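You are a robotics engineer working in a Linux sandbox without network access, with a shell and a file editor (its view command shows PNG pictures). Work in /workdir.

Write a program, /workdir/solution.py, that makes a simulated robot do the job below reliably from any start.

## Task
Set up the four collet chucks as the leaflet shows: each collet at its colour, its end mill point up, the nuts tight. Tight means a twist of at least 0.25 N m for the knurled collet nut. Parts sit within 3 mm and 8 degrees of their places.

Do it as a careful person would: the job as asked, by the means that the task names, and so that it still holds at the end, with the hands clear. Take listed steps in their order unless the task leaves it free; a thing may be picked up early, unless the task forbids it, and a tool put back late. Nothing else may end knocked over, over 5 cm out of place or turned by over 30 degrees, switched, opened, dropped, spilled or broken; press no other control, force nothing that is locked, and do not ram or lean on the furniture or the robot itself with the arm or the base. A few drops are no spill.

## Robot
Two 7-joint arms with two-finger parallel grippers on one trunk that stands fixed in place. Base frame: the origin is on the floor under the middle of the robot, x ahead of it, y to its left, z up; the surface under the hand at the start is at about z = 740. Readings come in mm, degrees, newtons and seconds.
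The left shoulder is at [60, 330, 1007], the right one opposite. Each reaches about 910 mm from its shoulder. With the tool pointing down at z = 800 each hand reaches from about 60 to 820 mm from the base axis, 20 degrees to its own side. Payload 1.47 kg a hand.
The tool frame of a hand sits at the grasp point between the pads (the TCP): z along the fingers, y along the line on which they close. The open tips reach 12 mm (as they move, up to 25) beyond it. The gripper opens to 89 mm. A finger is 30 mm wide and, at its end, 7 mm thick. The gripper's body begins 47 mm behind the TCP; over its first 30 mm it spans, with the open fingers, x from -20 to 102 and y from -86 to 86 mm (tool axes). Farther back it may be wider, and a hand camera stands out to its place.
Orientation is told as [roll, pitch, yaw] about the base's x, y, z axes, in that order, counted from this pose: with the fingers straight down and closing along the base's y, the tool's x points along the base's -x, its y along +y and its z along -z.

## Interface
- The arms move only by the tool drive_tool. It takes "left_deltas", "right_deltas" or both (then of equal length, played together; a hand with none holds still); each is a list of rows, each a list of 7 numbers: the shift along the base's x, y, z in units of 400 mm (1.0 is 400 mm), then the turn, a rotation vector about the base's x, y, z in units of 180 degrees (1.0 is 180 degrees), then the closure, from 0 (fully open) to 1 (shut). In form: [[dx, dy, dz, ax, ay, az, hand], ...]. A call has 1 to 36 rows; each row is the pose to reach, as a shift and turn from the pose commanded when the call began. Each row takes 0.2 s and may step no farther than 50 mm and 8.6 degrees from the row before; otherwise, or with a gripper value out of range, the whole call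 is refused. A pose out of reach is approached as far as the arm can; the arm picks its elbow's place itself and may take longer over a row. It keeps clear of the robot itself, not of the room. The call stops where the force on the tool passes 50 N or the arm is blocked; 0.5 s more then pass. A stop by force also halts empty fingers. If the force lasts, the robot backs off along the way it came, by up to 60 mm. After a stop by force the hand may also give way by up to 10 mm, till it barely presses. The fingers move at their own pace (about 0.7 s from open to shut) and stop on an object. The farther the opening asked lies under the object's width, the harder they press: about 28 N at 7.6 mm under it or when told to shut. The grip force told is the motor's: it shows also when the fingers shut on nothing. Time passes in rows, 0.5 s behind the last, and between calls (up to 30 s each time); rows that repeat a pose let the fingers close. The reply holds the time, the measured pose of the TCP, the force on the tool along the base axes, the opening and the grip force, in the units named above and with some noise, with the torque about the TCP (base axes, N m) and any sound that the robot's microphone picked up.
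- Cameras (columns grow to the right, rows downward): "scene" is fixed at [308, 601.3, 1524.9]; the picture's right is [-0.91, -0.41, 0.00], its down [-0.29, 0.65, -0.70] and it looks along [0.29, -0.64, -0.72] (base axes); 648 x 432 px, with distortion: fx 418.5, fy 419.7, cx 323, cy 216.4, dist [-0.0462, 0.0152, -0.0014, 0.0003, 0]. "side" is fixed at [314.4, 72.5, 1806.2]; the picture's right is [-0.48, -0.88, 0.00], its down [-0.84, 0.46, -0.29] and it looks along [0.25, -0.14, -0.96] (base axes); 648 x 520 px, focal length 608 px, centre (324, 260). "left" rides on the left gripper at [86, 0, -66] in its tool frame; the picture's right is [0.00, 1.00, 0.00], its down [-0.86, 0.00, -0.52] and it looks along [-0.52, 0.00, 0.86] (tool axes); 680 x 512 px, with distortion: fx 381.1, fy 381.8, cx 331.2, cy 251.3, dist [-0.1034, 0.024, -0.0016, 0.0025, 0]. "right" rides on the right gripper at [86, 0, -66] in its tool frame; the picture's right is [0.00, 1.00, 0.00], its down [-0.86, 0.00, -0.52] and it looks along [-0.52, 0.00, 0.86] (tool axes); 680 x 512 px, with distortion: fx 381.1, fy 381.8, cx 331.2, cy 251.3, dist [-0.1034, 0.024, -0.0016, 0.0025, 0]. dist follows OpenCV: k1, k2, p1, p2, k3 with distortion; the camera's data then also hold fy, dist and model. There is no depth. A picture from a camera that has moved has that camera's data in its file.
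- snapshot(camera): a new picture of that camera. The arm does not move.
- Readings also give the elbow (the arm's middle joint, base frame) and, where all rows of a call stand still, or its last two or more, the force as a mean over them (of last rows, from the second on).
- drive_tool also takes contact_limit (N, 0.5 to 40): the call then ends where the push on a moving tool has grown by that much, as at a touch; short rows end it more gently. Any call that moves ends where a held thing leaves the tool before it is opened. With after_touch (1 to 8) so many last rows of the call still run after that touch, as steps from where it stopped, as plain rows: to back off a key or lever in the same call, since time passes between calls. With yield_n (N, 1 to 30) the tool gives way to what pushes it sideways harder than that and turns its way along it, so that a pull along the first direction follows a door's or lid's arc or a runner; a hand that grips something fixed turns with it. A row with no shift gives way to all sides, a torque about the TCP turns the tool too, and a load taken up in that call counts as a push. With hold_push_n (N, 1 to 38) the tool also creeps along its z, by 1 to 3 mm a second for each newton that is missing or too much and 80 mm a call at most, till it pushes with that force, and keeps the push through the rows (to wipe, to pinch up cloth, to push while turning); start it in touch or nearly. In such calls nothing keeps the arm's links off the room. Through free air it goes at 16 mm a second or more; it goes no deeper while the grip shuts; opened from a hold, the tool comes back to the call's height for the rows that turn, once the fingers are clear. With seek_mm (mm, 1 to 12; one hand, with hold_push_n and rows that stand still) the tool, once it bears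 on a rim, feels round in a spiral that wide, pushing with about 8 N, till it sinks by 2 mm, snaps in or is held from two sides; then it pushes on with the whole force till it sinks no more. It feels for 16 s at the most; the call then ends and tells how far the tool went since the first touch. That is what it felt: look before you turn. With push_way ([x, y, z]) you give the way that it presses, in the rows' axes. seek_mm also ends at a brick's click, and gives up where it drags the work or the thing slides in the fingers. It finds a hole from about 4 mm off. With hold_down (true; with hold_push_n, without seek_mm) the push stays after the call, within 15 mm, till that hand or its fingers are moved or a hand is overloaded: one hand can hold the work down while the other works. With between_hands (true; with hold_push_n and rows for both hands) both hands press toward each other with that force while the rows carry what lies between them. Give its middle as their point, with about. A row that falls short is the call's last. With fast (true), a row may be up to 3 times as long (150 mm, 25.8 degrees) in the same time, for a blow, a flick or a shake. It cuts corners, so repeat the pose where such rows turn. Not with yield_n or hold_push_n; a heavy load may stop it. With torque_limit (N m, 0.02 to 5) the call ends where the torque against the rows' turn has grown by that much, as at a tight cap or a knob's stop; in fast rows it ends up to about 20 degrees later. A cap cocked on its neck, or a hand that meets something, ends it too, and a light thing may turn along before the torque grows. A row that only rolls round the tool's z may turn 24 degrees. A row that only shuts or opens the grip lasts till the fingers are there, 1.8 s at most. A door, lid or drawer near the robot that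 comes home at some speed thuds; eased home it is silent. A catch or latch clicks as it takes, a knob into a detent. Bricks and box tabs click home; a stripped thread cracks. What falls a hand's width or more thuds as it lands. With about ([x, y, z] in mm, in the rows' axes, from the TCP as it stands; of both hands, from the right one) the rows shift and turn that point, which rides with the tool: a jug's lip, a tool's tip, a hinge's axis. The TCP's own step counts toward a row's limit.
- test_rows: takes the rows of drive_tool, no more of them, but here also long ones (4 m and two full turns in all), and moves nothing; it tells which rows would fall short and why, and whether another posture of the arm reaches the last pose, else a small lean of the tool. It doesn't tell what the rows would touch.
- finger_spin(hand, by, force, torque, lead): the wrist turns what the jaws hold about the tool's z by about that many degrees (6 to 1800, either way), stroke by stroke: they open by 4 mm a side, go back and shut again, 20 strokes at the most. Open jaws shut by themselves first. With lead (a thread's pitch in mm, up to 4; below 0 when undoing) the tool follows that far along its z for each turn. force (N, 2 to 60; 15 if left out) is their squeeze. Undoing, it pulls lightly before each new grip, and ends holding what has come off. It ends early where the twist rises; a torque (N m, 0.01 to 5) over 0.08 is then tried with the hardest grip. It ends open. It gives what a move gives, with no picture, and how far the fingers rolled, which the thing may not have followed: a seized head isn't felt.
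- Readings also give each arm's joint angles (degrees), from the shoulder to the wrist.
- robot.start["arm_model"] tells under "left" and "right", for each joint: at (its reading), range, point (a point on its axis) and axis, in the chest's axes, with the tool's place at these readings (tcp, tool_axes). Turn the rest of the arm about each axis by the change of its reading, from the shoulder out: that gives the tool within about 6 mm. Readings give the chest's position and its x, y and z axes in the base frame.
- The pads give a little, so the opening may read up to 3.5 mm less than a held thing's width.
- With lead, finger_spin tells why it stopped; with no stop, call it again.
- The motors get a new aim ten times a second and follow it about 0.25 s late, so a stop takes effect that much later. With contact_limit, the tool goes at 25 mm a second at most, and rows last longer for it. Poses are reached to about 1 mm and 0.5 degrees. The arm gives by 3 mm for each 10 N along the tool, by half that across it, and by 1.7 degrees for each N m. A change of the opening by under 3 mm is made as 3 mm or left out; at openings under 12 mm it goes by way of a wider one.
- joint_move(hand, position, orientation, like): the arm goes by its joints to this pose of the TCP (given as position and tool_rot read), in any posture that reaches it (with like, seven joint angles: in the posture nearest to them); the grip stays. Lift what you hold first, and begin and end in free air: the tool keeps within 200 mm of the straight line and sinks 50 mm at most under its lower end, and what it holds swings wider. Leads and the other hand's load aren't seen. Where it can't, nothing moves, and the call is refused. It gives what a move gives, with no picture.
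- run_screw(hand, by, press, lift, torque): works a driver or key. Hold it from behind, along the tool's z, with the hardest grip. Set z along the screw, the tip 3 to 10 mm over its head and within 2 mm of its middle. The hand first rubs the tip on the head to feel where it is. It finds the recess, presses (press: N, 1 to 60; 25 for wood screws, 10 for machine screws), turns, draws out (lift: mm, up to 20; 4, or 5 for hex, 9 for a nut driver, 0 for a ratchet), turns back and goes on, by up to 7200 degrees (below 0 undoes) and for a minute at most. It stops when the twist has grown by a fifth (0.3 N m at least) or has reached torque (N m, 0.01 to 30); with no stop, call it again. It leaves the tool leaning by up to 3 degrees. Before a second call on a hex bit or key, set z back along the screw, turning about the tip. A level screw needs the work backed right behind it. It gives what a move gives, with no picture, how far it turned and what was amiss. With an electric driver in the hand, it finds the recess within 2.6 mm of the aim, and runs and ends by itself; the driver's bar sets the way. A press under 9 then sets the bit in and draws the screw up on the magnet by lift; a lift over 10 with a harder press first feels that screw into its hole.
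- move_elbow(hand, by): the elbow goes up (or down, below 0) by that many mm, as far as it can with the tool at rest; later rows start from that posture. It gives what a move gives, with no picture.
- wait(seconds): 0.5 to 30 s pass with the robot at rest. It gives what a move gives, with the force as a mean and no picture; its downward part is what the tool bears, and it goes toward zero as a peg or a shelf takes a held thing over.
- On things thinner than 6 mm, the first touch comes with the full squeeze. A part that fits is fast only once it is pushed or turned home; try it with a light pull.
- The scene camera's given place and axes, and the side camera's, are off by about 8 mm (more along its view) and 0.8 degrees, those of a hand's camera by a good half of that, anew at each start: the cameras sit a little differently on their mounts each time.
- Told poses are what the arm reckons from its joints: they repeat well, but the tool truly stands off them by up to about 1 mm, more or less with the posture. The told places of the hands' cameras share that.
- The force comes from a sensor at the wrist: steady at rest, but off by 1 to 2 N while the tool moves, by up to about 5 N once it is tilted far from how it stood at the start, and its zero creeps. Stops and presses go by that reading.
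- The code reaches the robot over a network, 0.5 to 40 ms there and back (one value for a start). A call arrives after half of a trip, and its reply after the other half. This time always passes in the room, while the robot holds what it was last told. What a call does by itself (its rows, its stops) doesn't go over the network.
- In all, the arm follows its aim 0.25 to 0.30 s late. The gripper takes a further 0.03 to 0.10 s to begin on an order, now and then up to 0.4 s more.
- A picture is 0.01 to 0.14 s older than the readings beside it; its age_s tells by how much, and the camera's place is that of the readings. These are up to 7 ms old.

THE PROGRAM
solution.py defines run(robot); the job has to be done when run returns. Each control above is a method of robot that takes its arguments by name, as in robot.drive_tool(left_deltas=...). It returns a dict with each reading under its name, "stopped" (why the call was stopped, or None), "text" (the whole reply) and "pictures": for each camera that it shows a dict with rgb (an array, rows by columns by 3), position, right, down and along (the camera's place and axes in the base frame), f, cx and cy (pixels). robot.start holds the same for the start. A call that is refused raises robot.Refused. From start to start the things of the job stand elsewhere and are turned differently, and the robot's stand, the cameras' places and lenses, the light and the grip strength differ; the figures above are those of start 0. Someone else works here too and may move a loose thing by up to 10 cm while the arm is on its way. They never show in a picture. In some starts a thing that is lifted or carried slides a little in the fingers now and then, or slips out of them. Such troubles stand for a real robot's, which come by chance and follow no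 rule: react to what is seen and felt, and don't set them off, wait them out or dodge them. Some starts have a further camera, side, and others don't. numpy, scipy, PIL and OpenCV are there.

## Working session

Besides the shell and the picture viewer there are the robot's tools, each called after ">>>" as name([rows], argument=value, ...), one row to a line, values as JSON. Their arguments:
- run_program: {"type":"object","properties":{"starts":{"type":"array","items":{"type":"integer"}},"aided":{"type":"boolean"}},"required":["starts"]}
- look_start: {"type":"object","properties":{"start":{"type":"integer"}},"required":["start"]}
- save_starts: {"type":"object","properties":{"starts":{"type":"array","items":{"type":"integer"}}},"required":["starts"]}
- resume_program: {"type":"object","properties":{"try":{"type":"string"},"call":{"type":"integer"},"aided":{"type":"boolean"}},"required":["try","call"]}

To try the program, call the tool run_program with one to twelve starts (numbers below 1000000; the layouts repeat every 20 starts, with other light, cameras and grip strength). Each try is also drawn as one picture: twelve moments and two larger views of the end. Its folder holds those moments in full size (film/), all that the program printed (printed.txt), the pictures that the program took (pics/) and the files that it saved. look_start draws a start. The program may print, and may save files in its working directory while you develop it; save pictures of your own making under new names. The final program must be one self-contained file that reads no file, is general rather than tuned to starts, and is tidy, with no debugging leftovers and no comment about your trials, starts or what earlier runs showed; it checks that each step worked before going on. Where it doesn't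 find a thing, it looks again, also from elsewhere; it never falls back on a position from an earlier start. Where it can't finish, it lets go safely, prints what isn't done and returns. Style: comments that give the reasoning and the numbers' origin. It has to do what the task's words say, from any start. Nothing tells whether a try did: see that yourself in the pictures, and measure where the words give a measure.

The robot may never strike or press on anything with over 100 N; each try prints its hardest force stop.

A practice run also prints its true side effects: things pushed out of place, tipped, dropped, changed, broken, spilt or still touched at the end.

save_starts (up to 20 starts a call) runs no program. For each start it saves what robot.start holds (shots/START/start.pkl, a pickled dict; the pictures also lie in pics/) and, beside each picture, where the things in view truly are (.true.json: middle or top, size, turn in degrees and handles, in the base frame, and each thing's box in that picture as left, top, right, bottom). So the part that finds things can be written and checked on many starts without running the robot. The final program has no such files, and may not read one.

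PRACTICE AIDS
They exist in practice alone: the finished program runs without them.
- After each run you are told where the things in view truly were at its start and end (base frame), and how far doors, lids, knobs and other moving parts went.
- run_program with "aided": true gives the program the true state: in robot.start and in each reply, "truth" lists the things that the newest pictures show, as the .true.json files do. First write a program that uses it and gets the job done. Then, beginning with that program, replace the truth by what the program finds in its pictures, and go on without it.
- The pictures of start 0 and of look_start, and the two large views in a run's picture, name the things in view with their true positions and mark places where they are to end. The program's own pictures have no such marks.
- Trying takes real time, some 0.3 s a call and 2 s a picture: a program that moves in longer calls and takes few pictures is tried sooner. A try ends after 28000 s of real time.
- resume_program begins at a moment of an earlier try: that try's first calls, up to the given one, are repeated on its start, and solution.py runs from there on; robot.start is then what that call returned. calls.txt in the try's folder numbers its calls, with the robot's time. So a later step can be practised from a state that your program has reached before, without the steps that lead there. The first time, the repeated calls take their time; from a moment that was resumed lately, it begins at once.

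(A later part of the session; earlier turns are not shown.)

```bash
cd /workdir; for r in 005_start19 006_start19; do sed -n '/^def run/,$p' runs/$r/solution.py; cut -c1-200 runs/$r/printed.txt | head -40; done; sed -n '/^def run/,$p' runs/010_start16/solution.py; cut -c1-330 runs/010_start16/printed.txt | head -40
```

```text
def run(robot):
    L=Arm(robot,'left'); R=Arm(robot,'right')
    L.move([606,-3,900],down(-4)); L.move([606,-3,780],down(-4),step=20); L.move([606,-3,780],down(-4))
    r=L.move(c=1,hold=3); print(L.r['left_grip_force'])
    def seg(d,n=10):
        r=L.rows([[*(np.array(d)*i/n/400),0,0,0,1] for i in range(1,n+1)]); print(d,L.p,L.F,L.M,L.w,r['stopped'],blk(L))
    seg([0,20,0]);seg([0,20,0]);seg([0,-20,0]);seg([0,-20,0])
    seg([-20,20,0]);seg([-20,20,0]);seg([-20,-20,0]);seg([-20,-20,0])
    seg([-20,0,0]);seg([0,0,3]);seg([-20,0,0])
    L.move(c=0,hold=3)
    L.move(L.p+[0,0,100])
    b,yaw=blk(L)[0]
    b=np.array(b,float)
    L.move([b[0],b[1],840],down(yaw),c=1-34/89.); L.move([b[0],b[1],840],down(yaw))
    r=L.move([b[0],b[1],810],step=2,contact_limit=3)
    L.move(L.p+[0,0,0.8]); L.snap('keys'); L.snap('keys_side','side')
    u=np.array([np.cos(np.radians(yaw)),np.sin(np.radians(yaw)),0])
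    def seg(d,n=10):
        r=L.rows([[*(np.array(d)*i/n/400),0,0,0,L.c] for i in range(1,n+1)]); print(d,L.p,L.F,L.M,L.w,r['stopped'],blk(L))
    seg(-u*20);seg(-u*20);seg(-u*20); L.snap('keys2'); L.snap('keys2_side','side'); seg(u*8)
    L.move(L.p+[0,0,100])
left move to [606.  -3. 900.] at [605.9  -3.3 900.6] err 0.68 0.28 stop None q [  25.3   37.1    8.8   76.3   -5.8   66.9 -149.2] w 88.8 F [-0.3 -0.4  0. ] t 2.6 pics [] dt 1.5
left move to [606.  -3. 780.] at [606.2  -3.  780.4] err 0.45 0.33 stop None q [  26.2   45.6    7.    82.2   -6.3   52.6 -149.4] w 88.8 F [-0.4  0.   0.2] t 4.5 pics [] dt 1.1
left move to [606.  -3. 780.] at [606.   -3.  779.4] err 0.60 0.22 stop None q [  26.3   45.7    6.9   82.3   -6.3   52.5 -148.9] w 88.8 F [-0.1 -0.2 -0.1] t 6.0 pics [] dt 0.8
left move to [606.   -3.  779.4] at [606.   -3.1 779.3] err 0.14 0.36 stop None q [  26.1   45.7    7.    82.4   -6.2   52.2 -149.2] w 70.0 F [0.3 1.7 0. ] t 7.7 pics [] dt 1.9
26.4
[0, 20, 0] [603.6   2.1 779.4] [  6.5 -20.3  -1.2] [-0.02  0.05 -0.11] 70.0 None [([604.0, 2.0, 774.0], -5.0)]
[0, 20, 0] [600.3  17.9 779.6] [  1.5 -23.4  -0.1] [ 0.45  0.26 -0.05] 70.0 None [([601.0, 18.0, 774.0], -5.0)]
[0, -20, 0] [600.6  18.2 779.4] [-14.5   6.6   7.5] [-0.23  0.06 -0.48] 70.0 None [([601.0, 18.0, 774.0], -5.0)]
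[0, -20, 0] [605.8  15.7 776.4] [-14.5  26.5   8.1] [-0.2   0.1  -0.35] 70.8 None [([602.0, 16.0, 774.0], -5.0)]
[-20, 20, 0] [594.3  17.7 777.6] [18.  -5.5 -3.3] [-0.09 -0.43 -0.45] 70.0 None [([594.0, 18.0, 774.0], -4.0)]
[-20, 20, 0] [570.9  31.4 778.3] [ 14.8 -11.2  -4.9] [-0.58 -0.4  -0.18] 70.0 None [([573.0, 31.0, 774.0], -4.0)]
[-20, -20, 0] [558.5  29.8 778.4] [17.7  9.8 -1.5] [-0.45 -0.35 -0.42] 70.0 None [([564.0, 30.0, 774.0], -3.0)]
[-20, -20, 0] [539.8  15.6 777.5] [14.9 18.2  0. ] [ 0.06 -0.33  0.38] 70.0 None [([549.0, 16.0, 774.0], -2.0)]
[-20, 0, 0] [520.    7.6 778. ] [19.   6.3 -0.6] [ 0.57 -0.43  0.4 ] 70.0 None [([532.0, 7.0, 774.0], -2.0)]
[0, 0, 3] [517.2   7.2 778.5] [17.9  4.5 -5.6] [ 0.05 -0.27  0.21] 70.0 None [([530.0, 7.0, 774.0], -2.0)]
[-20, 0, 0] [496.8   4.7 779.1] [17.3  3.1 -2.9] [ 0.53 -0.21  0.2 ] 70.0 None [([513.0, 4.0, 774.0], -3.0)]
left move to [496.8   4.7 779.1] at [496.9   4.8 779.1] err 0.14 0.00 stop None q [  29.2   29.1    8.2  111.3   -7.5   39.5 -140.6] w 88.8 F [ 0.1  0.  -0.2] t 37.7 pics [] dt 1.3
left move to [496.9   4.8 879.1] at [485.4  -2.8 881.2] err 13.94 1.47 stop None q [  27.4   18.8   11.7  107.8   -4.4   53.9 -142.7] w 88.8 F [-0.1  0.  -0.5] t 38.8 pics [] dt 0.6
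left move to [513.   4. 840.] at [513.5   4.1 841. ] err 1.12 0.22 stop None q [  26.3   25.3   10.6  105.4   -6.    49.7 -143.4] w 33.6 F [-0.3  0.  -0.3] t 40.3 pics [] dt 0.8
left move to [513.   4. 840.] at [513.4   4.  840. ] err 0.40 0.22 stop None q [  26.3   25.4   10.6  105.5   -6.    49.6 -143.4] w 33.6 F [-0.3  0.2 -0.4] t 41.0 pics [] dt 0.4
left move to [513.   4. 810.] at [512.7   3.8 826.7] err 16.70 0.00 stop stopped in row 10 (left hand): the force on the tool changed by as much as was asked; the commanded pose now lies on the row's 
left move to [512.7   3.8 827.5] at [512.6   3.6 828.1] err 0.64 0.00 stop None q [  26.3   26.4   10.6  106.1   -6.4   47.9 -143.1] w 33.6 F [-0.2 -0.4 -0.1] t 44.2 pics [] dt 0.5
[-19.9725907    1.04671912  -0.        ] [500.3   5.3 828.1] [13.5 -4.1 -6. ] [-0.02 -0.39  0.  ] 33.2 None [([513.0, 4.0, 774.0], -3.0)]
[-19.9725907    1.04671912  -0.        ] [486.9   9.  831.3] [22.1 -1.2 -3.4] [ 0.   -0.57 -0.07] 33.6 None [([500.0, 6.0, 774.0], -2.0)]
[-19.9725907    1.04671912  -0.        ] [456.2   6.1 832.9] [ 3.5 -0.1  5.5] [ 0.04  0.04 -0.02] 34.0 None [([491.0, 6.0, 774.0], -2.0)]
[ 7.98903628 -0.41868765  0.        ] [458.4   4.2 832.8] [-5.6  0.6  9.5] [0.15 0.08 0.07] 34.0 None [([491.0, 6.0, 774.0], -2.0)]
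left move to [458.4   4.2 932.8] at [461.1   6.  928.1] err 5.71 0.25 stop None q [  25.5   11.1   14.3  110.2   -3.    59.1 -141.9] w 33.6 F [0.  0.  0.2] t 55.6 pics [] dt 0.7
def run(robot):
    log=[]
    rng=np.random.default_rng(0)
    pickle.dump(robot.start['arm_model'],open('model.pkl','wb'))
    for side,sg in(('right',-1),('left',1)):
        A=Arm(robot,side); cp=A.p.copy(); cR=A.R.copy()
        def go(p,R,hold=0,step=45):
            nonlocal cp,cR
            p=np.array(p,float)
            d=p-cp; rv=Rot.from_matrix(R@cR.T).as_rotvec(degrees=True)
            n=int(max(1,np.ceil(np.linalg.norm(d)/step),np.ceil(np.linalg.norm(rv)/8)))
            rows=[[*(d*i/n/400),*(rv*i/n/180),0] for i in range(1,n+1)]; rows+=[rows[-1]]*hold
            t=A.r['clock']; r=A.rows(rows); cp=p; cR=R
            print(side,'d',np.round(d,1),'n',n,'hold',hold,'err',np.round(A.p-cp,1),np.round(Rot.from_matrix(A.R@cR.T).as_rotvec(degrees=True),1),'q',A.q,round(r['clock']-t,1),r['stopped'])
            log.append((side,A.q,A.p,A.R))
        go([450,sg*300,1000],down(90)); go([550,sg*300,950],down(90)); go([550,sg*300,950],down(90),hold=2); go([550,sg*100,950],down(180),hold=2)
        go([500,sg*100,950],down(180));go([500,sg*100,920],down(180),step=10)
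        for d in([.3,0,0],[.3,0,0],[0,.3,0],[0,.3,0],[-.6,0,0],[0,-.6,0],[1,1,0],[0,0,-3],[0,0,-3],[-1,-1,0]):
            go(cp+d,cR)
        go([500,sg*0,950],down(270),hold=2); go([700,sg*300,950],down(270),hold=2); go([740,sg*300,950],down(180,15),hold=2)
        r=robot.joint_move(hand=side,position=[400,sg*330,1050],orientation=[0,0,90],like=[0,-10,0,100,0,70,-90*sg]); A.read(r); print(r['text'].split('\n')[0],A.p,A.q,r['stopped']); cp=np.array([400,sg*330,1050.]); cR=down(90)
        go([400,sg*350,1050],down(90))
        print(robot.test_rows(**{side+'_deltas':[[1,0,0,0,0,0,0]]}))
    pickle.dump(log,open('log.pkl','wb'))
right d [ 75.4 -28.3 -90.5] n 12 hold 0 err [-50.2  29.   60.3] [ -0.4   0.2 -60.3] q [  69.8  -39.5  -42.8  124.8  -25.6   87.1 -174. ] 2.5 stopped in row 6 (right hand): the arm was blocked (forearm
right d [100.   0. -50.] n 3 hold 0 err [-50.   28.5  60.2] [ -0.4   0.4 -60.3] q [  99.3  -39.   -72.5  113.8  -37.1   82.4 -172.2] 1.2 None
right d [0. 0. 0.] n 1 hold 2 err [-50.1  28.6  60.2] [ -0.4   0.2 -60.3] q [  99.2  -39.   -72.4  113.9  -37.2   82.3 -172.2] 1.2 None
right d [  0. 200.   0.] n 12 hold 2 err [-50.4 -87.7  59.9] [  -0.3   -0.5 -112.8] q [ 149.4  -98.7  -42.7  104.9  -86.7  138.2 -175.4] 1.9 None
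right d [-50.   0.   0.] n 2 hold 0 err [-50.8 -88.   60.1] [  -0.3   -0.4 -113. ] q [ 144.9  -98.9  -43.4  113.7  -77.7  136.4 -167.1] 0.9 None
right d [  0.   0. -30.] n 3 hold 0 err [-50.8 -88.1  60.1] [  -0.5   -0.3 -112.8] q [ 142.5 -102.4  -46.4  117.6  -80.   134.6 -167.9] 1.2 None
right d [0.3 0.  0. ] n 1 hold 0 err [-49.9 -88.2  60.4] [  -0.6   -0.2 -112.9] q [ 142.5 -102.3  -46.4  117.4  -80.1  134.6 -168.1] 0.7 None
right d [0.3 0.  0. ] n 1 hold 0 err [-50.2 -88.1  60.4] [  -0.5   -0.3 -112.9] q [ 142.5 -102.3  -46.4  117.4  -80.1  134.6 -168.1] 0.7 None
right d [0.  0.3 0. ] n 1 hold 0 err [-50.3 -87.5  60.5] [  -0.5   -0.3 -112.9] q [ 142.6 -102.2  -46.5  117.3  -80.1  134.5 -168. ] 0.8 None
right d [0.  0.3 0. ] n 1 hold 0 err [-50.3 -87.8  60.5] [  -0.5   -0.3 -112.9] q [ 142.6 -102.2  -46.5  117.3  -80.1  134.5 -168. ] 0.7 None
right d [-0.6  0.   0. ] n 1 hold 0 err [-50.7 -87.6  60.5] [  -0.5   -0.3 -112.9] q [ 142.6 -102.2  -46.5  117.5  -80.   134.5 -167.8] 0.7 None
right d [ 0.  -0.6  0. ] n 1 hold 0 err [-50.7 -88.2  60.5] [  -0.5   -0.3 -112.9] q [ 142.4 -102.3  -46.4  117.6  -79.9  134.5 -167.9] 0.7 None
right d [1. 1. 0.] n 1 hold 0 err [-50.3 -88.2  60.5] [  -0.6   -0.2 -112.9] q [ 142.6 -102.1  -46.6  117.3  -80.1  134.4 -168.1] 0.8 None
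right d [ 0.  0. -3.] n 1 hold 0 err [-50.1 -88.   60.7] [  -0.5   -0.3 -112.9] q [ 142.3 -102.5  -46.9  117.7  -80.4  134.2 -168.1] 0.7 None
right d [ 0.  0. -3.] n 1 hold 0 err [-50.3 -87.8  59.8] [  -0.5   -0.3 -112.9] q [ 140.6 -101.3  -48.6  118.2  -79.6  132.1 -168.6] 0.7 None
right d [-1. -1.  0.] n 1 hold 0 err [-50.2 -87.9  59.9] [  -0.4   -0.3 -112.9] q [ 140.4 -101.4  -48.5  118.4  -79.4  132.1 -168.5] 0.8 None
right d [  0. 100.  36.] n 12 hold 2 err [ -51.  -175.7   26.7] [  0.4   0.5 166.9] q [ 154.7 -111.6  -36.7  116.9  -88.6  146.6 -175.4] 0.9 None
right d [ 200. -300.    0.] n 9 hold 2 err [-250.4  122.    26. ] [  0.4   0.8 166.7] q [ 155.3 -112.2  -35.9  116.9  -89.2  147.7 -175.3] 0.7 None
right d [40.  0.  0.] n 12 hold 2 err [-250.7  121.3   26.4] [-42.2  -0.5 161.3] q [134.3 -97.7 -53.2 125.3 -90.1 120.6 -93.6] 3.4 None
clock: 23.1 [ 491.1 -199.   992.6] [133.4 -99.5 -49.4 125.4 -90.4 123.4 -89.4] stopped (right hand): the arm was blocked (upper arm on something outside); the commanded pose is now the measured one
right d [  0. -20.   0.] n 1 hold 0 err [ 91.7 139.5 -57.6] [  15.3   -9.2 -108.9] q [131.6 -99.8 -49.2 125.9 -90.  123.3 -90.7] 1.0 stopped in row 1 (right hand): the arm was blocked (upper arm on so
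{'stopped': None, 'text': 'right hand would fall short: row 1 (row 1: joint 1 at its end (1 is at the shoulder); short by 89.0 mm and 0.0 degrees; no clear posture reaches the last pose from here)', '
left d [ -12.6  303.9 -109.2] n 12 hold 0 err [-0.3  0.2 -0.4] [0.1 0.1 0.1] q [  9.5 -16.3  -4.5 128.2  -1.5  68.1 -84.2] 27.3 None
left d [100.   0. -50.] n 3 hold 0 err [-1.1 -0.9  0.6] [ 0.1 -0.   0. ] q [  9.1   4.8  -5.5 114.    0.4  61.2 -86.6] 1.9 None
left d [0. 0. 0.] n 1 hold 2 err [-0.1 -0.5  0.2] [0.1 0.1 0. ] q [  9.1   5.1  -5.6 113.8   0.4  61.3 -86.7] 2.0 None
left d [   0. -200.    0.] n 12 hold 2 err [-0.6 -0.9 -0.1] [-0.2  0.3  0. ] q [ 26.2  14.5  -1.1 101.5   0.6  64.1  24.8] 3.3 None
left d [-50.   0.   0.] n 2 hold 0 err [-0.4 -1.5 -0.3] [-0.2  0.2 -0.1] q [ 27.7   6.2   0.  112.5   0.2  61.4  27.5] 0.9 None
left d [  0.   0. -30.] n 3 hold 0 err [ 0.2 -0.4  0. ] [-0.2  0.3 -0.1] q [2.750e+01 8.000e+00 1.000e-01 1.152e+02 3.000e-01 5.700e+01 2.740e+01] 1.2 None
left d [0.3 0.  0. ] n 1 hold 0 err [ 0.3 -0.8 -0.3] [-0.2  0.3 -0.1] q [2.750e+01 8.100e+00 1.000e-01 1.151e+02 3.000e-01 5.690e+01 2.740e+01] 0.7 None
left d [0.3 0.  0. ] n 1 hold 0 err [-0.2 -0.6 -0.3] [-0.2  0.2 -0.1] q [2.750e+01 8.100e+00 1.000e-01 1.152e+02 3.000e-01 5.690e+01 2.740e+01] 0.7 None
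left d [0.  0.3 0. ] n 1 hold 0 err [-0.2 -0.9 -0.3] [-0.2  0.2 -0.1] q [2.750e+01 8.100e+00 1.000e-01 1.152e+02 3.000e-01 5.690e+01 2.740e+01] 0.8 None
left d [0.  0.3 0. ] n 1 hold 0 err [-0.2 -0.8 -0.3] [-0.2  0.3 -0.1] q [2.750e+01 8.000e+00 1.000e-01 1.152e+02 3.000e-01 5.690e+01 2.730e+01] 0.7 None
left d [-0.6  0.   0. ] n 1 hold 0 err [ 0.3 -0.9 -0.2] [-0.2  0.2 -0.1] q [2.750e+01 8.000e+00 1.000e-01 1.152e+02 3.000e-01 5.690e+01 2.730e+01] 0.7 None
left d [ 0.  -0.6  0. ] n 1 hold 0 err [ 0.1 -0.8 -0.2] [-0.2  0.2  0. ] q [2.750e+01 8.000e+00 1.000e-01 1.152e+02 3.000e-01 5.690e+01 2.740e+01] 0.8 None
left d [1. 1. 0.] n 1 hold 0 err [ 0.2 -0.8 -0.3] [-0.2  0.3 -0.1] q [ 27.4   8.1   0.  115.1   0.3  56.9  27.2] 0.7 None
left d [ 0.  0. -3.] n 1 hold 0 err [ 0.2 -0.7 -0.3] [-0.2  0.3 -0.1] q [ 27.4   8.3   0.  115.4   0.3  56.4  27.2] 0.7 None
left d [ 0.  0. -3.] n 1 hold 0 err [-0.3 -1.4 -0.6] [-0.2  0.3 -0.1] q [2.740e+01 8.600e+00 1.000e-01 1.157e+02 3.000e-01 5.590e+01 2.730e+01] 0.7 None
left d [-1. -1.  0.] n 1 hold 0 err [-0.3 -1.1 -0.3] [-0.2  0.2 -0.1] q [2.750e+01 8.400e+00 1.000e-01 1.159e+02 3.000e-01 5.590e+01 2.740e+01] 0.8 None
left d [   0. -100.   36.] n 12 hold 2 err [ 0.3 -1.2 -0.4] [0.2 0.  0.2] q [ 40.   16.4  -3.4  99.    0.9  64.8 126.5] 3.3 None
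left d [200. 300.   0.] n 9 hold 2 err [-0.4 -1.1 -0.2] [0.2 0.  0.1] q [ 11.   36.3 -12.5  69.7   7.5  74.8  89.1] 2.7 None
def run(robot):
    fix_start(robot,16)
    L=Arm(robot,'left'); R=Arm(robot,'right'); A=R; A.opening=30
    B=np.array([507.7,36.1,802]); by=-170.8
    S=[B+heading(by)*70*(k-1.5) for k in range(4)]
    for k,c,top,d,off in ((2,(647,-432),818,10,2),):
        y=best_yaw(A,[*c,900],[90,180,270])
        go(A,[*c,top+45],tool_axes(y),opening=30); snap(A,f'm{k}_pre')
        A.move([*c,top-22+25]); grip(A,0); snap(A,f'm{k}_held0')
        A.move([*c,880],step=20); A.drive([(A.aim_p,A.aim_R)]*3); st(A,'lifted'); snap(A,f'm{k}_held1')
        y2=best_yaw(A,S[k]+UP*100,[by,by+90,by+180,by+270])
        reach=top+3-746
        go(A,at_height(S[k],875+reach)+[off,0,0],tool_axes(y2),h=980); snap(A,f'm{k}_over')
        down(A,895,3,3); snap(A,f'm{k}_down'); print('foot',A.p[2]-reach)
        if A.p[2]-reach>855:
            A.drive([(A.aim_p,A.aim_R)]*3,hold_push_n=5,seek_mm=4); st(A,'seek'); print(A.reply['text'][-400:]); print('foot',A.p[2]-reach); snap(A,f'm{k}_seek')
        grip(A,30); A.move(at_height(A.aim_p,970)); snap(A,f'm{k}_after'); truth(A,'mill',S[k],'right')
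    for k,c,off in ((0,(521,-228),0),(2,(521,-296),1.5)):
        y=best_yaw(A,[*c,900],[90,180,270])
        go(A,[*c,830],tool_axes(y),opening=60); snap(A,f'n{k}_pre')
        A.move([*c,756+3+23.6]); grip(A,30); snap(A,f'n{k}_held0')
        A.move([*c,850],step=20); A.drive([(A.aim_p,A.aim_R)]*3); st(A,'lifted'); snap(A,f'n{k}_held1')
        y2=best_yaw(A,S[k]+UP*100,[by,by+90,by+180,by+270])
        go(A,at_height(S[k],945)+[off,0,0],tool_axes(y2)); snap(A,f'n{k}_over')
        down(A,860,4); snap(A,f'n{k}_down'); print('nut bottom',A.p[2]-26.6); truth(A,'nut',S[k],'right')
        for i in range(3):
            r=spin(A,by=1800,force=25,torque=0.5,lead=1.5); snap(A,f'n{k}_spin{i}'); truth(A,'nut',S[k],'right')
            if i==0: print(r['text'][-500:])
            if r['stopped']: break
        A.opening=60; A.move(at_height(A.aim_p,970)); snap(A,f'n{k}_after')
    park(A)
grip right t 170.9 p [ 647.6 -431.8  821.1] d [0.3  0.1  0.05] q [-10  34   0  95   0  51 -10] w 9.9 F [-0.1  0.1 -0.1] M [-0.04 -0.01  0.01] 
lifted right t 173.2 p [ 647.3 -431.6  879.5] d [ 0.15  0.2  -0.4 ] q [ -9  29   0  92   0  59 -10] w 9.9 F [-0.6  0.5 -0.7] M [-0.07 -0.08  0.  ] 
down right t 184.0 p [475.   31.4 907.9] d [0. 0. 0.] q [ 41  18   0 103   0  59  32] w 9.9 F [-0.5  0.3  0. ] M [-0.03 -0.08  0.01] stopped in row 17 (right hand): the force on the tool changed by as much as was asked; the commanded pose now lies on the row's line, as far along as the tool got
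foot 832.9
grip right t 186.9 p [475.   31.4 906.9] d [ 0.  0. -1.] q [ 41  19   0 103   0  58  32] w 29.4 F [-0.3  0.2 -0.2] M [-0.04 -0.04  0.01] 
  truth ten millimetre end mill [475.0, 31.0, 869.0] 99.0 0 [833.0, 905.0]
grip right t 194.4 p [ 520.5 -227.9  782.7] d [-0.35  0.05  0.3 ] q [ 21  18  -9 128   5  34   9] w 41.9 F [-0.5  0.4 -0.4] M [-0.07 -0.08  0.  ] 
lifted right t 196.9 p [ 521.  -227.5  850.3] d [0.1  0.3  0.15] q [ 22  10 -10 126   2  45  11] w 41.9 F [-0.5  0.3 -1.2] M [-0.05 -0.07  0.  ] 
down right t 205.9 p [611.1  53.2 880.8] d [0. 0. 0.] q [34 46  1 65  0 70 26] w 41.9 F [ 0.5  2.9 -0.7] M [-0.06 -0.09  0.01] stopped in row 15 (right hand): the force on the tool changed by as much as was asked; the commanded pose now lies on the row's line, as far along as the tool got
nut bottom 854.1999999999999
  truth knurled collet nut [612.0, 53.0, 866.0] 98.0 0 [854.0, 877.0]
spin right t 271.2 p [611.6  53.6 877.8] d [0. 0. 0.] q [ 47  47 -20  65  15  70 159] w 63.7 F [-0.4  0.  -0.3] M [ 0.   -0.07  0.  ] 
    {'stopped': None, 'clock': 271.2, 'fingers rolled': 1040.0, 'strokes': 7}
  truth knurled collet nut [612.0, 53.0, 861.0] 138.0 0 [850.0, 872.0]
8.2, 95.2]
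left_elbow: [-25.1, 338.0, 1292.0]
right_position: [611.6, 53.6, 877.8]
right_tool_rot: [-0.5, -0.4, 48.7]
right_force: [-0.4, 0.0, -0.3]
right_mean force: [-0.47, 0.03, -0.35]
right_moment: [0.0, -0.07, 0.0]
right_grip_width: 63.7
right_grip_force: 0.1
right_joint angles: [46.7, 47.2, -19.7, 65.1, 15.0, 69.6, 159.1]
right_elbow: [243.1, -161.0, 1169.9]
chest position: [-0.1, 0.0, 1007.0]
chest axes: [[1.0, 0.0, 0.0], [0.0, 1.0, 0.0], [0.0, 0.0, 1.0]]
fingers rolled: 1040.0
strokes: 7
spin right t 308.3 p [611.3  54.1 877. ] d [0. 0. 0.] q [34 46  1 65 -2 69 48] w 62.7 F [-0.4  0.  -0.6] M [ 0.   -0.06  0.01] the twist at the wrist rose to the torque asked for
    {'stopped': 'the twist at the wrist rose to the torque asked for', 'clock': 308.3, 'fingers rolled': 209.0, 'strokes': 4}
  truth knurled collet nut [612.0, 54.0, 861.0] 100.0 0 [850.0, 872.0]
grip right t 318.6 p [ 520.7 -296.1  782.2] d [-0.15 -0.15 -0.2 ] q [  4  16   0 130   0  33   4] w 41.9 F [-0.7 -0.1 -0.7] M [-0.03 -0.08  0.  ] 
lifted right t 321.1 p [ 520.9 -296.1  849.9] d [-0.05  0.   -0.15] q [  4   8   0 128   0  44   4] w 41.9 F [-0.3  0.  -1.5] M [ 0.   -0.05  0.  ] 
down right t 330.5 p [474.1  30.7 880.4] d [0. 0. 0.] q [ 41  20   0 105   0  54  32] w 41.9 F [ 0.1  0.7 -2.3] M [-0.04 -0.1   0.  ] stopped in row 15 (right hand): the force on the tool changed by as much as was asked; the commanded pose now lies on the row's line, as far along as the tool got
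nut bottom 853.8
  truth knurled collet nut [474.0, 31.0, 865.0] 99.0 0 [854.0, 876.0]
spin right t 395.7 p [473.7  30.8 876. ] d [0. 0. 0.] q [ 48  21  -8 106   4  54 159] w 63.7 F [-0.3  0.1 -0.2] M [-0.02 -0.05  0.01] 
    {'stopped': None, 'clock': 395.7, 'fingers rolled': 1030.0, 'strokes': 7}
  truth knurled collet nut [474.0, 31.0, 861.0] 149.0 0 [850.0, 872.0]
```

```bash
cd /workdir && ls -la . src dev | head -100 && wc -l src/*.py && cat src/a_head.py src/b_arm.py
```

```text
.:
total 52
drwxr-xr-x  9 agent agent  4096 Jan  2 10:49 .
drwxr-xr-x 22 root  root   4096 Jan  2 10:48 ..
drwxr-xr-x  2 agent agent  4096 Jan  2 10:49 __pycache__
drwxr-xr-x  2 agent agent  4096 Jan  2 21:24 dev
drwxr-xr-x  2 agent agent  4096 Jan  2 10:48 pics
drwxr-xr-x 26 agent agent  4096 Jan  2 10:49 runs
drwxr-xr-x 22 agent agent  4096 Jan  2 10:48 shots
-rw-r--r--  1 agent agent 14518 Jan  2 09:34 solution.py
drwxr-xr-x  2 agent agent  4096 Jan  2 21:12 src
drwxr-xr-x  3 agent agent  4096 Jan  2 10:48 start0

dev:
total 20268
drwxr-xr-x 2 agent agent    4096 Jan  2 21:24 .
drwxr-xr-x 9 agent agent    4096 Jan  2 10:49 ..
-rw-r--r-- 1 agent agent 1456600 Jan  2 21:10 acc.pk
-rw-r--r-- 1 agent agent    2616 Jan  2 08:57 base0.py
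-rw-r--r-- 1 agent agent    4360 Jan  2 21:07 cal.pk
-rw-r--r-- 1 agent agent     694 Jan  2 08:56 cams.py
-rw-r--r-- 1 agent agent  149817 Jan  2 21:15 cand0.pk
-rw-r--r-- 1 agent agent  140517 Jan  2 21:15 cand1.pk
-rw-r--r-- 1 agent agent    1583 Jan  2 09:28 chart.py
-rw-r--r-- 1 agent agent    2090 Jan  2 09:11 dbg.py
-rw-r--r-- 1 agent agent    1317 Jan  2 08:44 ex1.py
-rw-r--r-- 1 agent agent    2049 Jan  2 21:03 ex10.py
-rw-r--r-- 1 agent agent     461 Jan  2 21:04 ex11.py
-rw-r--r-- 1 agent agent     996 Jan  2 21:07 ex12.py
-rw-r--r-- 1 agent agent    1129 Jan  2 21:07 ex13.py
-rw-r--r-- 1 agent agent    1206 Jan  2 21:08 ex14.py
-rw-r--r-- 1 agent agent    3039 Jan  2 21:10 ex15.py
-rw-r--r-- 1 agent agent     488 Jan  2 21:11 ex16.py
-rw-r--r-- 1 agent agent     721 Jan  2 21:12 ex17.py
-rw-r--r-- 1 agent agent    2127 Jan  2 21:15 ex18.py
-rw-r--r-- 1 agent agent    3871 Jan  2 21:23 ex19.py
-rw-r--r-- 1 agent agent     829 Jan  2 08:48 ex2.py
-rw-r--r-- 1 agent agent    1293 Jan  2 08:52 ex3.py
-rw-r--r-- 1 agent agent    1726 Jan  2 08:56 ex4.py
-rw-r--r-- 1 agent agent    1834 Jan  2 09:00 ex5.py
-rw-r--r-- 1 agent agent     300 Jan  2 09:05 ex6.py
-rw-r--r-- 1 agent agent    2528 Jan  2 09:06 ex7.py
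-rw-r--r-- 1 agent agent     761 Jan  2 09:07 ex8.py
-rw-r--r-- 1 agent agent     839 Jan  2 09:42 ex9.py
-rw-r--r-- 1 agent agent     718 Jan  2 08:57 fk.py
-rw-r--r-- 1 agent agent    1212 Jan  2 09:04 handview.py
-rw-r--r-- 1 agent agent   40842 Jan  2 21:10 inst.pk
-rw-r--r-- 1 agent agent     687 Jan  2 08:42 list.py
-rw-r--r-- 1 agent agent     756 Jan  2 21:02 list2.py
-rw-r--r-- 1 agent agent 2450448 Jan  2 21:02 m0.png
-rw-r--r-- 1 agent agent 1634788 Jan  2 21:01 m1.png
-rw-r--r-- 1 agent agent 2228182 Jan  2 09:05 m2.png
-rw-r--r-- 1 agent agent 4822838 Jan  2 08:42 m3.png
-rw-r--r-- 1 agent agent 4839795 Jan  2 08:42 m4.png
-rwxr-xr-x 1 agent agent     121 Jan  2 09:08 mk.sh
-rw-r--r-- 1 agent agent     678 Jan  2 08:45 mm.py
-rw-r--r-- 1 agent agent     450 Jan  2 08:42 mont.py
-rw-r--r-- 1 agent agent     176 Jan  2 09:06 mount16_left.npy
-rw-r--r-- 1 agent agent     176 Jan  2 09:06 mount16_right.npy
-rw-r--r-- 1 agent agent    5954 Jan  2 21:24 r0.pk
-rw-r--r-- 1 agent agent    5955 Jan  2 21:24 r1.pk
-rw-r--r-- 1 agent agent    1144 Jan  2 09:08 t1.py
-rw-r--r-- 1 agent agent    1759 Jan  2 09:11 t2.py
-rw-r--r-- 1 agent agent    2224 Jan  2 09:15 t3.py
-rw-r--r-- 1 agent agent    3883 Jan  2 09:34 t4.py
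-rw-r--r-- 1 agent agent     471 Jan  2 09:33 t5.py
-rw-r--r-- 1 agent agent 1503967 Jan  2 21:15 v.png
-rw-r--r-- 1 agent agent    3645 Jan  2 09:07 v0.py
-rw-r--r-- 1 agent agent    2171 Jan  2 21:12 v1.py
-rw-r--r-- 1 agent agent 1269792 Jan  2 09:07 v2.png

src:
total 68
drwxr-xr-x 2 agent agent  4096 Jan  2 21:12 .
drwxr-xr-x 9 agent agent  4096 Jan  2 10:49 ..
-rw-r--r-- 1 agent agent  1047 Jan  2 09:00 a_head.py
-rw-r--r-- 1 agent agent  8302 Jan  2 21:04 b_arm.py
-rw-r--r-- 1 agent agent  9017 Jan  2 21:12 c_view.py
-rw-r--r-- 1 agent agent  5233 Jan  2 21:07 d_things.py
-rw-r--r-- 1 agent agent 13284 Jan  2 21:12 e_parts.py
-rw-r--r-- 1 agent agent  6601 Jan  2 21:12 f_bench.py
   47 src/a_head.py
  164 src/b_arm.py
  155 src/c_view.py
  103 src/d_things.py
  218 src/e_parts.py
  114 src/f_bench.py
  801 total
import math

import cv2
import numpy as np
from scipy import ndimage
from scipy.spatial.transform import Rotation

UP = np.array([0.0, 0.0, 1.0])


class Trouble(Exception):
    """A step did not work; the caller may look again and retry."""


def unit(v):
    v = np.asarray(v, float)
    return v / np.linalg.norm(v, axis=-1, keepdims=True)


def turn(vector_deg):
    """Rotation matrix of a rotation vector given in degrees."""
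    return cv2.Rodrigues(np.radians(np.asarray(vector_deg, float)))[0]


def turn_between(a, b):
    """Rotation vector (degrees, base axes) that takes orientation a to b."""
    return Rotation.from_matrix(b @ a.T).as_rotvec(degrees=True)


def heading(deg):
    return np.array([math.cos(math.radians(deg)), math.sin(math.radians(deg)), 0.0])


def bearing(v):
    return math.degrees(math.atan2(v[1], v[0]))


def wrap(deg, period=360.0):
    return (deg + period / 2) % period - period / 2


def flat(v):
    return np.array([v[0], v[1], 0.0])


def at_height(p, z):
    return np.array([p[0], p[1], z], float)

# ---------------------------------------------------------------- the arms

FINGERS_DOWN = np.diag([-1.0, 1.0, -1.0])
FULL_OPENING = 89.0


def tool_axes(yaw, lean=0.0):
    """Fingers down, turned by yaw; a lean above 0 lifts the camera's side."""
    return turn(UP * yaw) @ turn([0, lean, 0]) @ FINGERS_DOWN


def tip_reach(opening):
    """How far the tips stand beyond the TCP: 12 mm open, 25 mm at most, on a 55 mm link."""
    return math.sqrt(55.0 ** 2 - (opening / 2 - 9.0) ** 2) - 30.0


def hand_boxes(opening):
    """The hand as boxes (low and high corner) in its tool frame, measured in pictures of it."""
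    tip, half = tip_reach(opening), opening / 2
    boxes = [((-26, -50, -150), (26, 50, -44)),      # palm
             ((-40, -40, -200), (40, 40, -75)),      # motor and wrist
             ((-58, -25, -118), (-30, 25, -80)),     # plug
             ((38, -22, -126), (110, 22, -62))]      # camera
    for low, high in (((-15, half, tip - 24), (15, half + 8, tip)),             # finger tip
                      ((-15, half, tip - 62), (15, half + 15, tip - 24)),       # finger
                      ((-19, half - 8, -85), (19, half + 42, tip - 58))):       # knuckle
        boxes += [(low, high), ((low[0], -high[1], low[2]), (high[0], -low[1], high[2]))]
    return boxes


class Arm:
    def __init__(self, robot, side):
        self.robot, self.side = robot, side
        model = robot.start["arm_model"][side]
        self.chest = np.array(robot.start["chest position"], float)
        self.model_angles = np.array(model["at"], float)
        self.points = np.array(model["point"], float) + self.chest
        self.axes = unit(model["axis"])
        self.model_tcp = np.array(model["tcp"], float) + self.chest
        self.model_tool = Rotation.from_matrix(np.array(model["tool_axes"], float).T).as_matrix()
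        self.limits = np.array(model["range"], float)
        self.shoulder = self.points[0]
        self.first_joint_sign = float(np.sign(self.axes[0][2]))
        self.read(robot.start)
        self.aim_p, self.aim_R = self.p, self.R
        self.opening = FULL_OPENING

    def read(self, reply):
        self.reply = reply
        get = lambda name: np.array(reply[f"{self.side}_{name}"], float)
        self.p = get("position")
        self.R = Rotation.from_euler("xyz", get("tool_rot"), degrees=True).as_matrix() @ FINGERS_DOWN
        self.q, self.force, self.moment = get("joint angles"), get("force"), get("moment")
        self.width = float(get("grip_width"))
        return reply

    def forward(self, q):
        """TCP, tool axes, and each joint's point and axis at the joint angles q."""
        R, t = np.eye(3), np.zeros(3)
        points, axes = [], []
        for point, axis, change in zip(self.points, self.axes, q - self.model_angles):
            points.append(R @ point + t)
            axes.append(R @ axis)
            r = turn(axis * change)
            t, R = t + R @ (point - r @ point), R @ r
        return R @ self.model_tcp + t, R @ self.model_tool, np.array(points), np.array(axes)

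    def posture(self, p, R, seed=None):
        """Joint angles for a pose with the elbow straight up (joint 3 at 0), or None."""
        if seed is None:
            azimuth = bearing(p - 250 * R[:, 2] - self.shoulder)
            seed = np.array([self.first_joint_sign * azimuth, 10, 0, 100, 0, 70, 0], float)
            start = self.forward(seed)[1]
            roll = math.degrees(math.atan2(start[:, 1] @ R[:, 0], start[:, 0] @ R[:, 0]))
            seed[6] = roll * np.sign(self.axes[6] @ self.model_tool[:, 2])
        q, free = np.array(seed, float), [0, 1, 3, 4, 5, 6]
        for _ in range(25):
            at, axes_now, points, axes = self.forward(q)
            # 200 mm per radian weighs a turn like a shift.
            error = np.r_[p - at, 200 * np.radians(turn_between(axes_now, R))]
            if np.linalg.norm(error) < 1.0:
                q[6] = wrap(q[6])
                return q
            J = np.c_[np.cross(axes, at - points), 200 * axes][free].T
            step = np.degrees(np.linalg.solve(J.T @ J + 100 * np.eye(6), J.T @ error))
            q[free] += step * min(1.0, 30 / np.abs(step).max())
        return None

    def drive(self, poses, opening=None, **options):
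        """Play (position, axes) poses as rows, and keep track of the commanded pose."""
        if opening is not None:
            self.opening = opening
        closure = float(np.clip(1 - self.opening / FULL_OPENING, 0, 1))
        for first in range(0, len(poses), 36):
            part = poses[first:first + 36]
            rows = [[*((p - self.aim_p) / 400), *(turn_between(self.aim_R, R) / 180), closure] for p, R in part]
            reply = self.read(self.robot.drive_tool(**{f"{self.side}_deltas": rows}, **options))
            end_p, end_R = part[-1]
            if reply["stopped"] or "hold_push_n" in options:
                self.aim_p, self.aim_R = self.p, self.R
                return reply["stopped"]
            self.aim_p, self.aim_R = end_p, end_R
        return None

    def line(self, p=None, R=None, step=45.0, angle=8.0, start=None):
        """Poses along a straight line from the commanded pose (or from start)."""
        p0, R0 = start or (self.aim_p, self.aim_R)
        shift = np.zeros(3) if p is None else np.asarray(p, float) - p0
        swing = np.zeros(3) if R is None else turn_between(R0, R)
        n = max(1, math.ceil(np.linalg.norm(shift) / step), math.ceil(np.linalg.norm(swing) / angle))
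        return [(p0 + shift * i / n, turn(swing * i / n) @ R0) for i in range(1, n + 1)]

    def settle(self):
        """In free air: take the gap between the measured and the commanded pose into the books.
        The pose scatters by some 0.3 mm by itself, so a small gap counts only half."""
        gap, twist = self.p - self.aim_p, turn_between(self.aim_R, self.R)
        self.aim_p = self.aim_p + gap * (0.5 if np.linalg.norm(gap) < 1.5 else 1.0)
        self.aim_R = turn(twist * (0.5 if np.linalg.norm(twist) < 0.8 else 1.0)) @ self.aim_R

    def follow(self, poses, opening=None):
        """A move through free air, which has to arrive."""
        stop = self.drive(poses, opening)
        if stop:
            raise Trouble(f"the {self.side} hand was stopped: {stop}")
        self.settle()

    def move(self, p=None, R=None, opening=None, step=45.0):
        self.follow(self.line(p, R, step), opening)

    def swing_to(self, p, R, q, start=None):
        """Poses on a straight line whose axes turn as they would between the two postures,
        so that the wrist goes the way round that its range allows."""
        p0, R0 = start or (self.aim_p, self.aim_R)
        q0 = self.q
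        n = max(1, math.ceil(np.linalg.norm(p - p0) / 45))
        while True:
            shares = np.arange(1, n + 1) / n
            way = [self.forward(q0 + (q - q0) * s)[1] for s in shares]
            off = turn_between(self.forward(q0)[1], R0)
            way = [turn(off * (1 - s)) @ w for s, w in zip(shares[:-1], way)] + [R]
            largest = max(np.linalg.norm(turn_between(a, b)) for a, b in zip([R0] + way, way))
            if largest < 8.3:
                return [(p0 + (p - p0) * s, w) for s, w in zip(shares, way)]
            n = max(n + 1, math.ceil(n * largest / 8.2))

    def travel(self, p, R, height, opening=None):
        """Up to the given height, across, and down to the pose."""
        q = self.posture(p, R)
        if q is None:
            raise Trouble(f"the {self.side} hand can't reach {np.round(p)}")
        height = max(height, p[2])
        poses = self.line(at_height(self.aim_p, height)) if self.aim_p[2] < height - 1 else []
        poses += self.swing_to(at_height(p, height), R, q, poses[-1] if poses else None)
        if p[2] < height - 1:
            poses += self.line(p, step=30.0, start=poses[-1])
        self.follow(poses, opening)

    def joint_move(self, p, R, q):
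        orientation = Rotation.from_matrix(R @ FINGERS_DOWN).as_euler("xyz", degrees=True)
        reply = self.read(self.robot.joint_move(hand=self.side, position=list(p), orientation=list(orientation), like=list(q)))
        self.aim_p, self.aim_R = self.p, self.R
        if reply["stopped"]:
            raise Trouble(f"the {self.side} arm was stopped: {reply['stopped']}")
```

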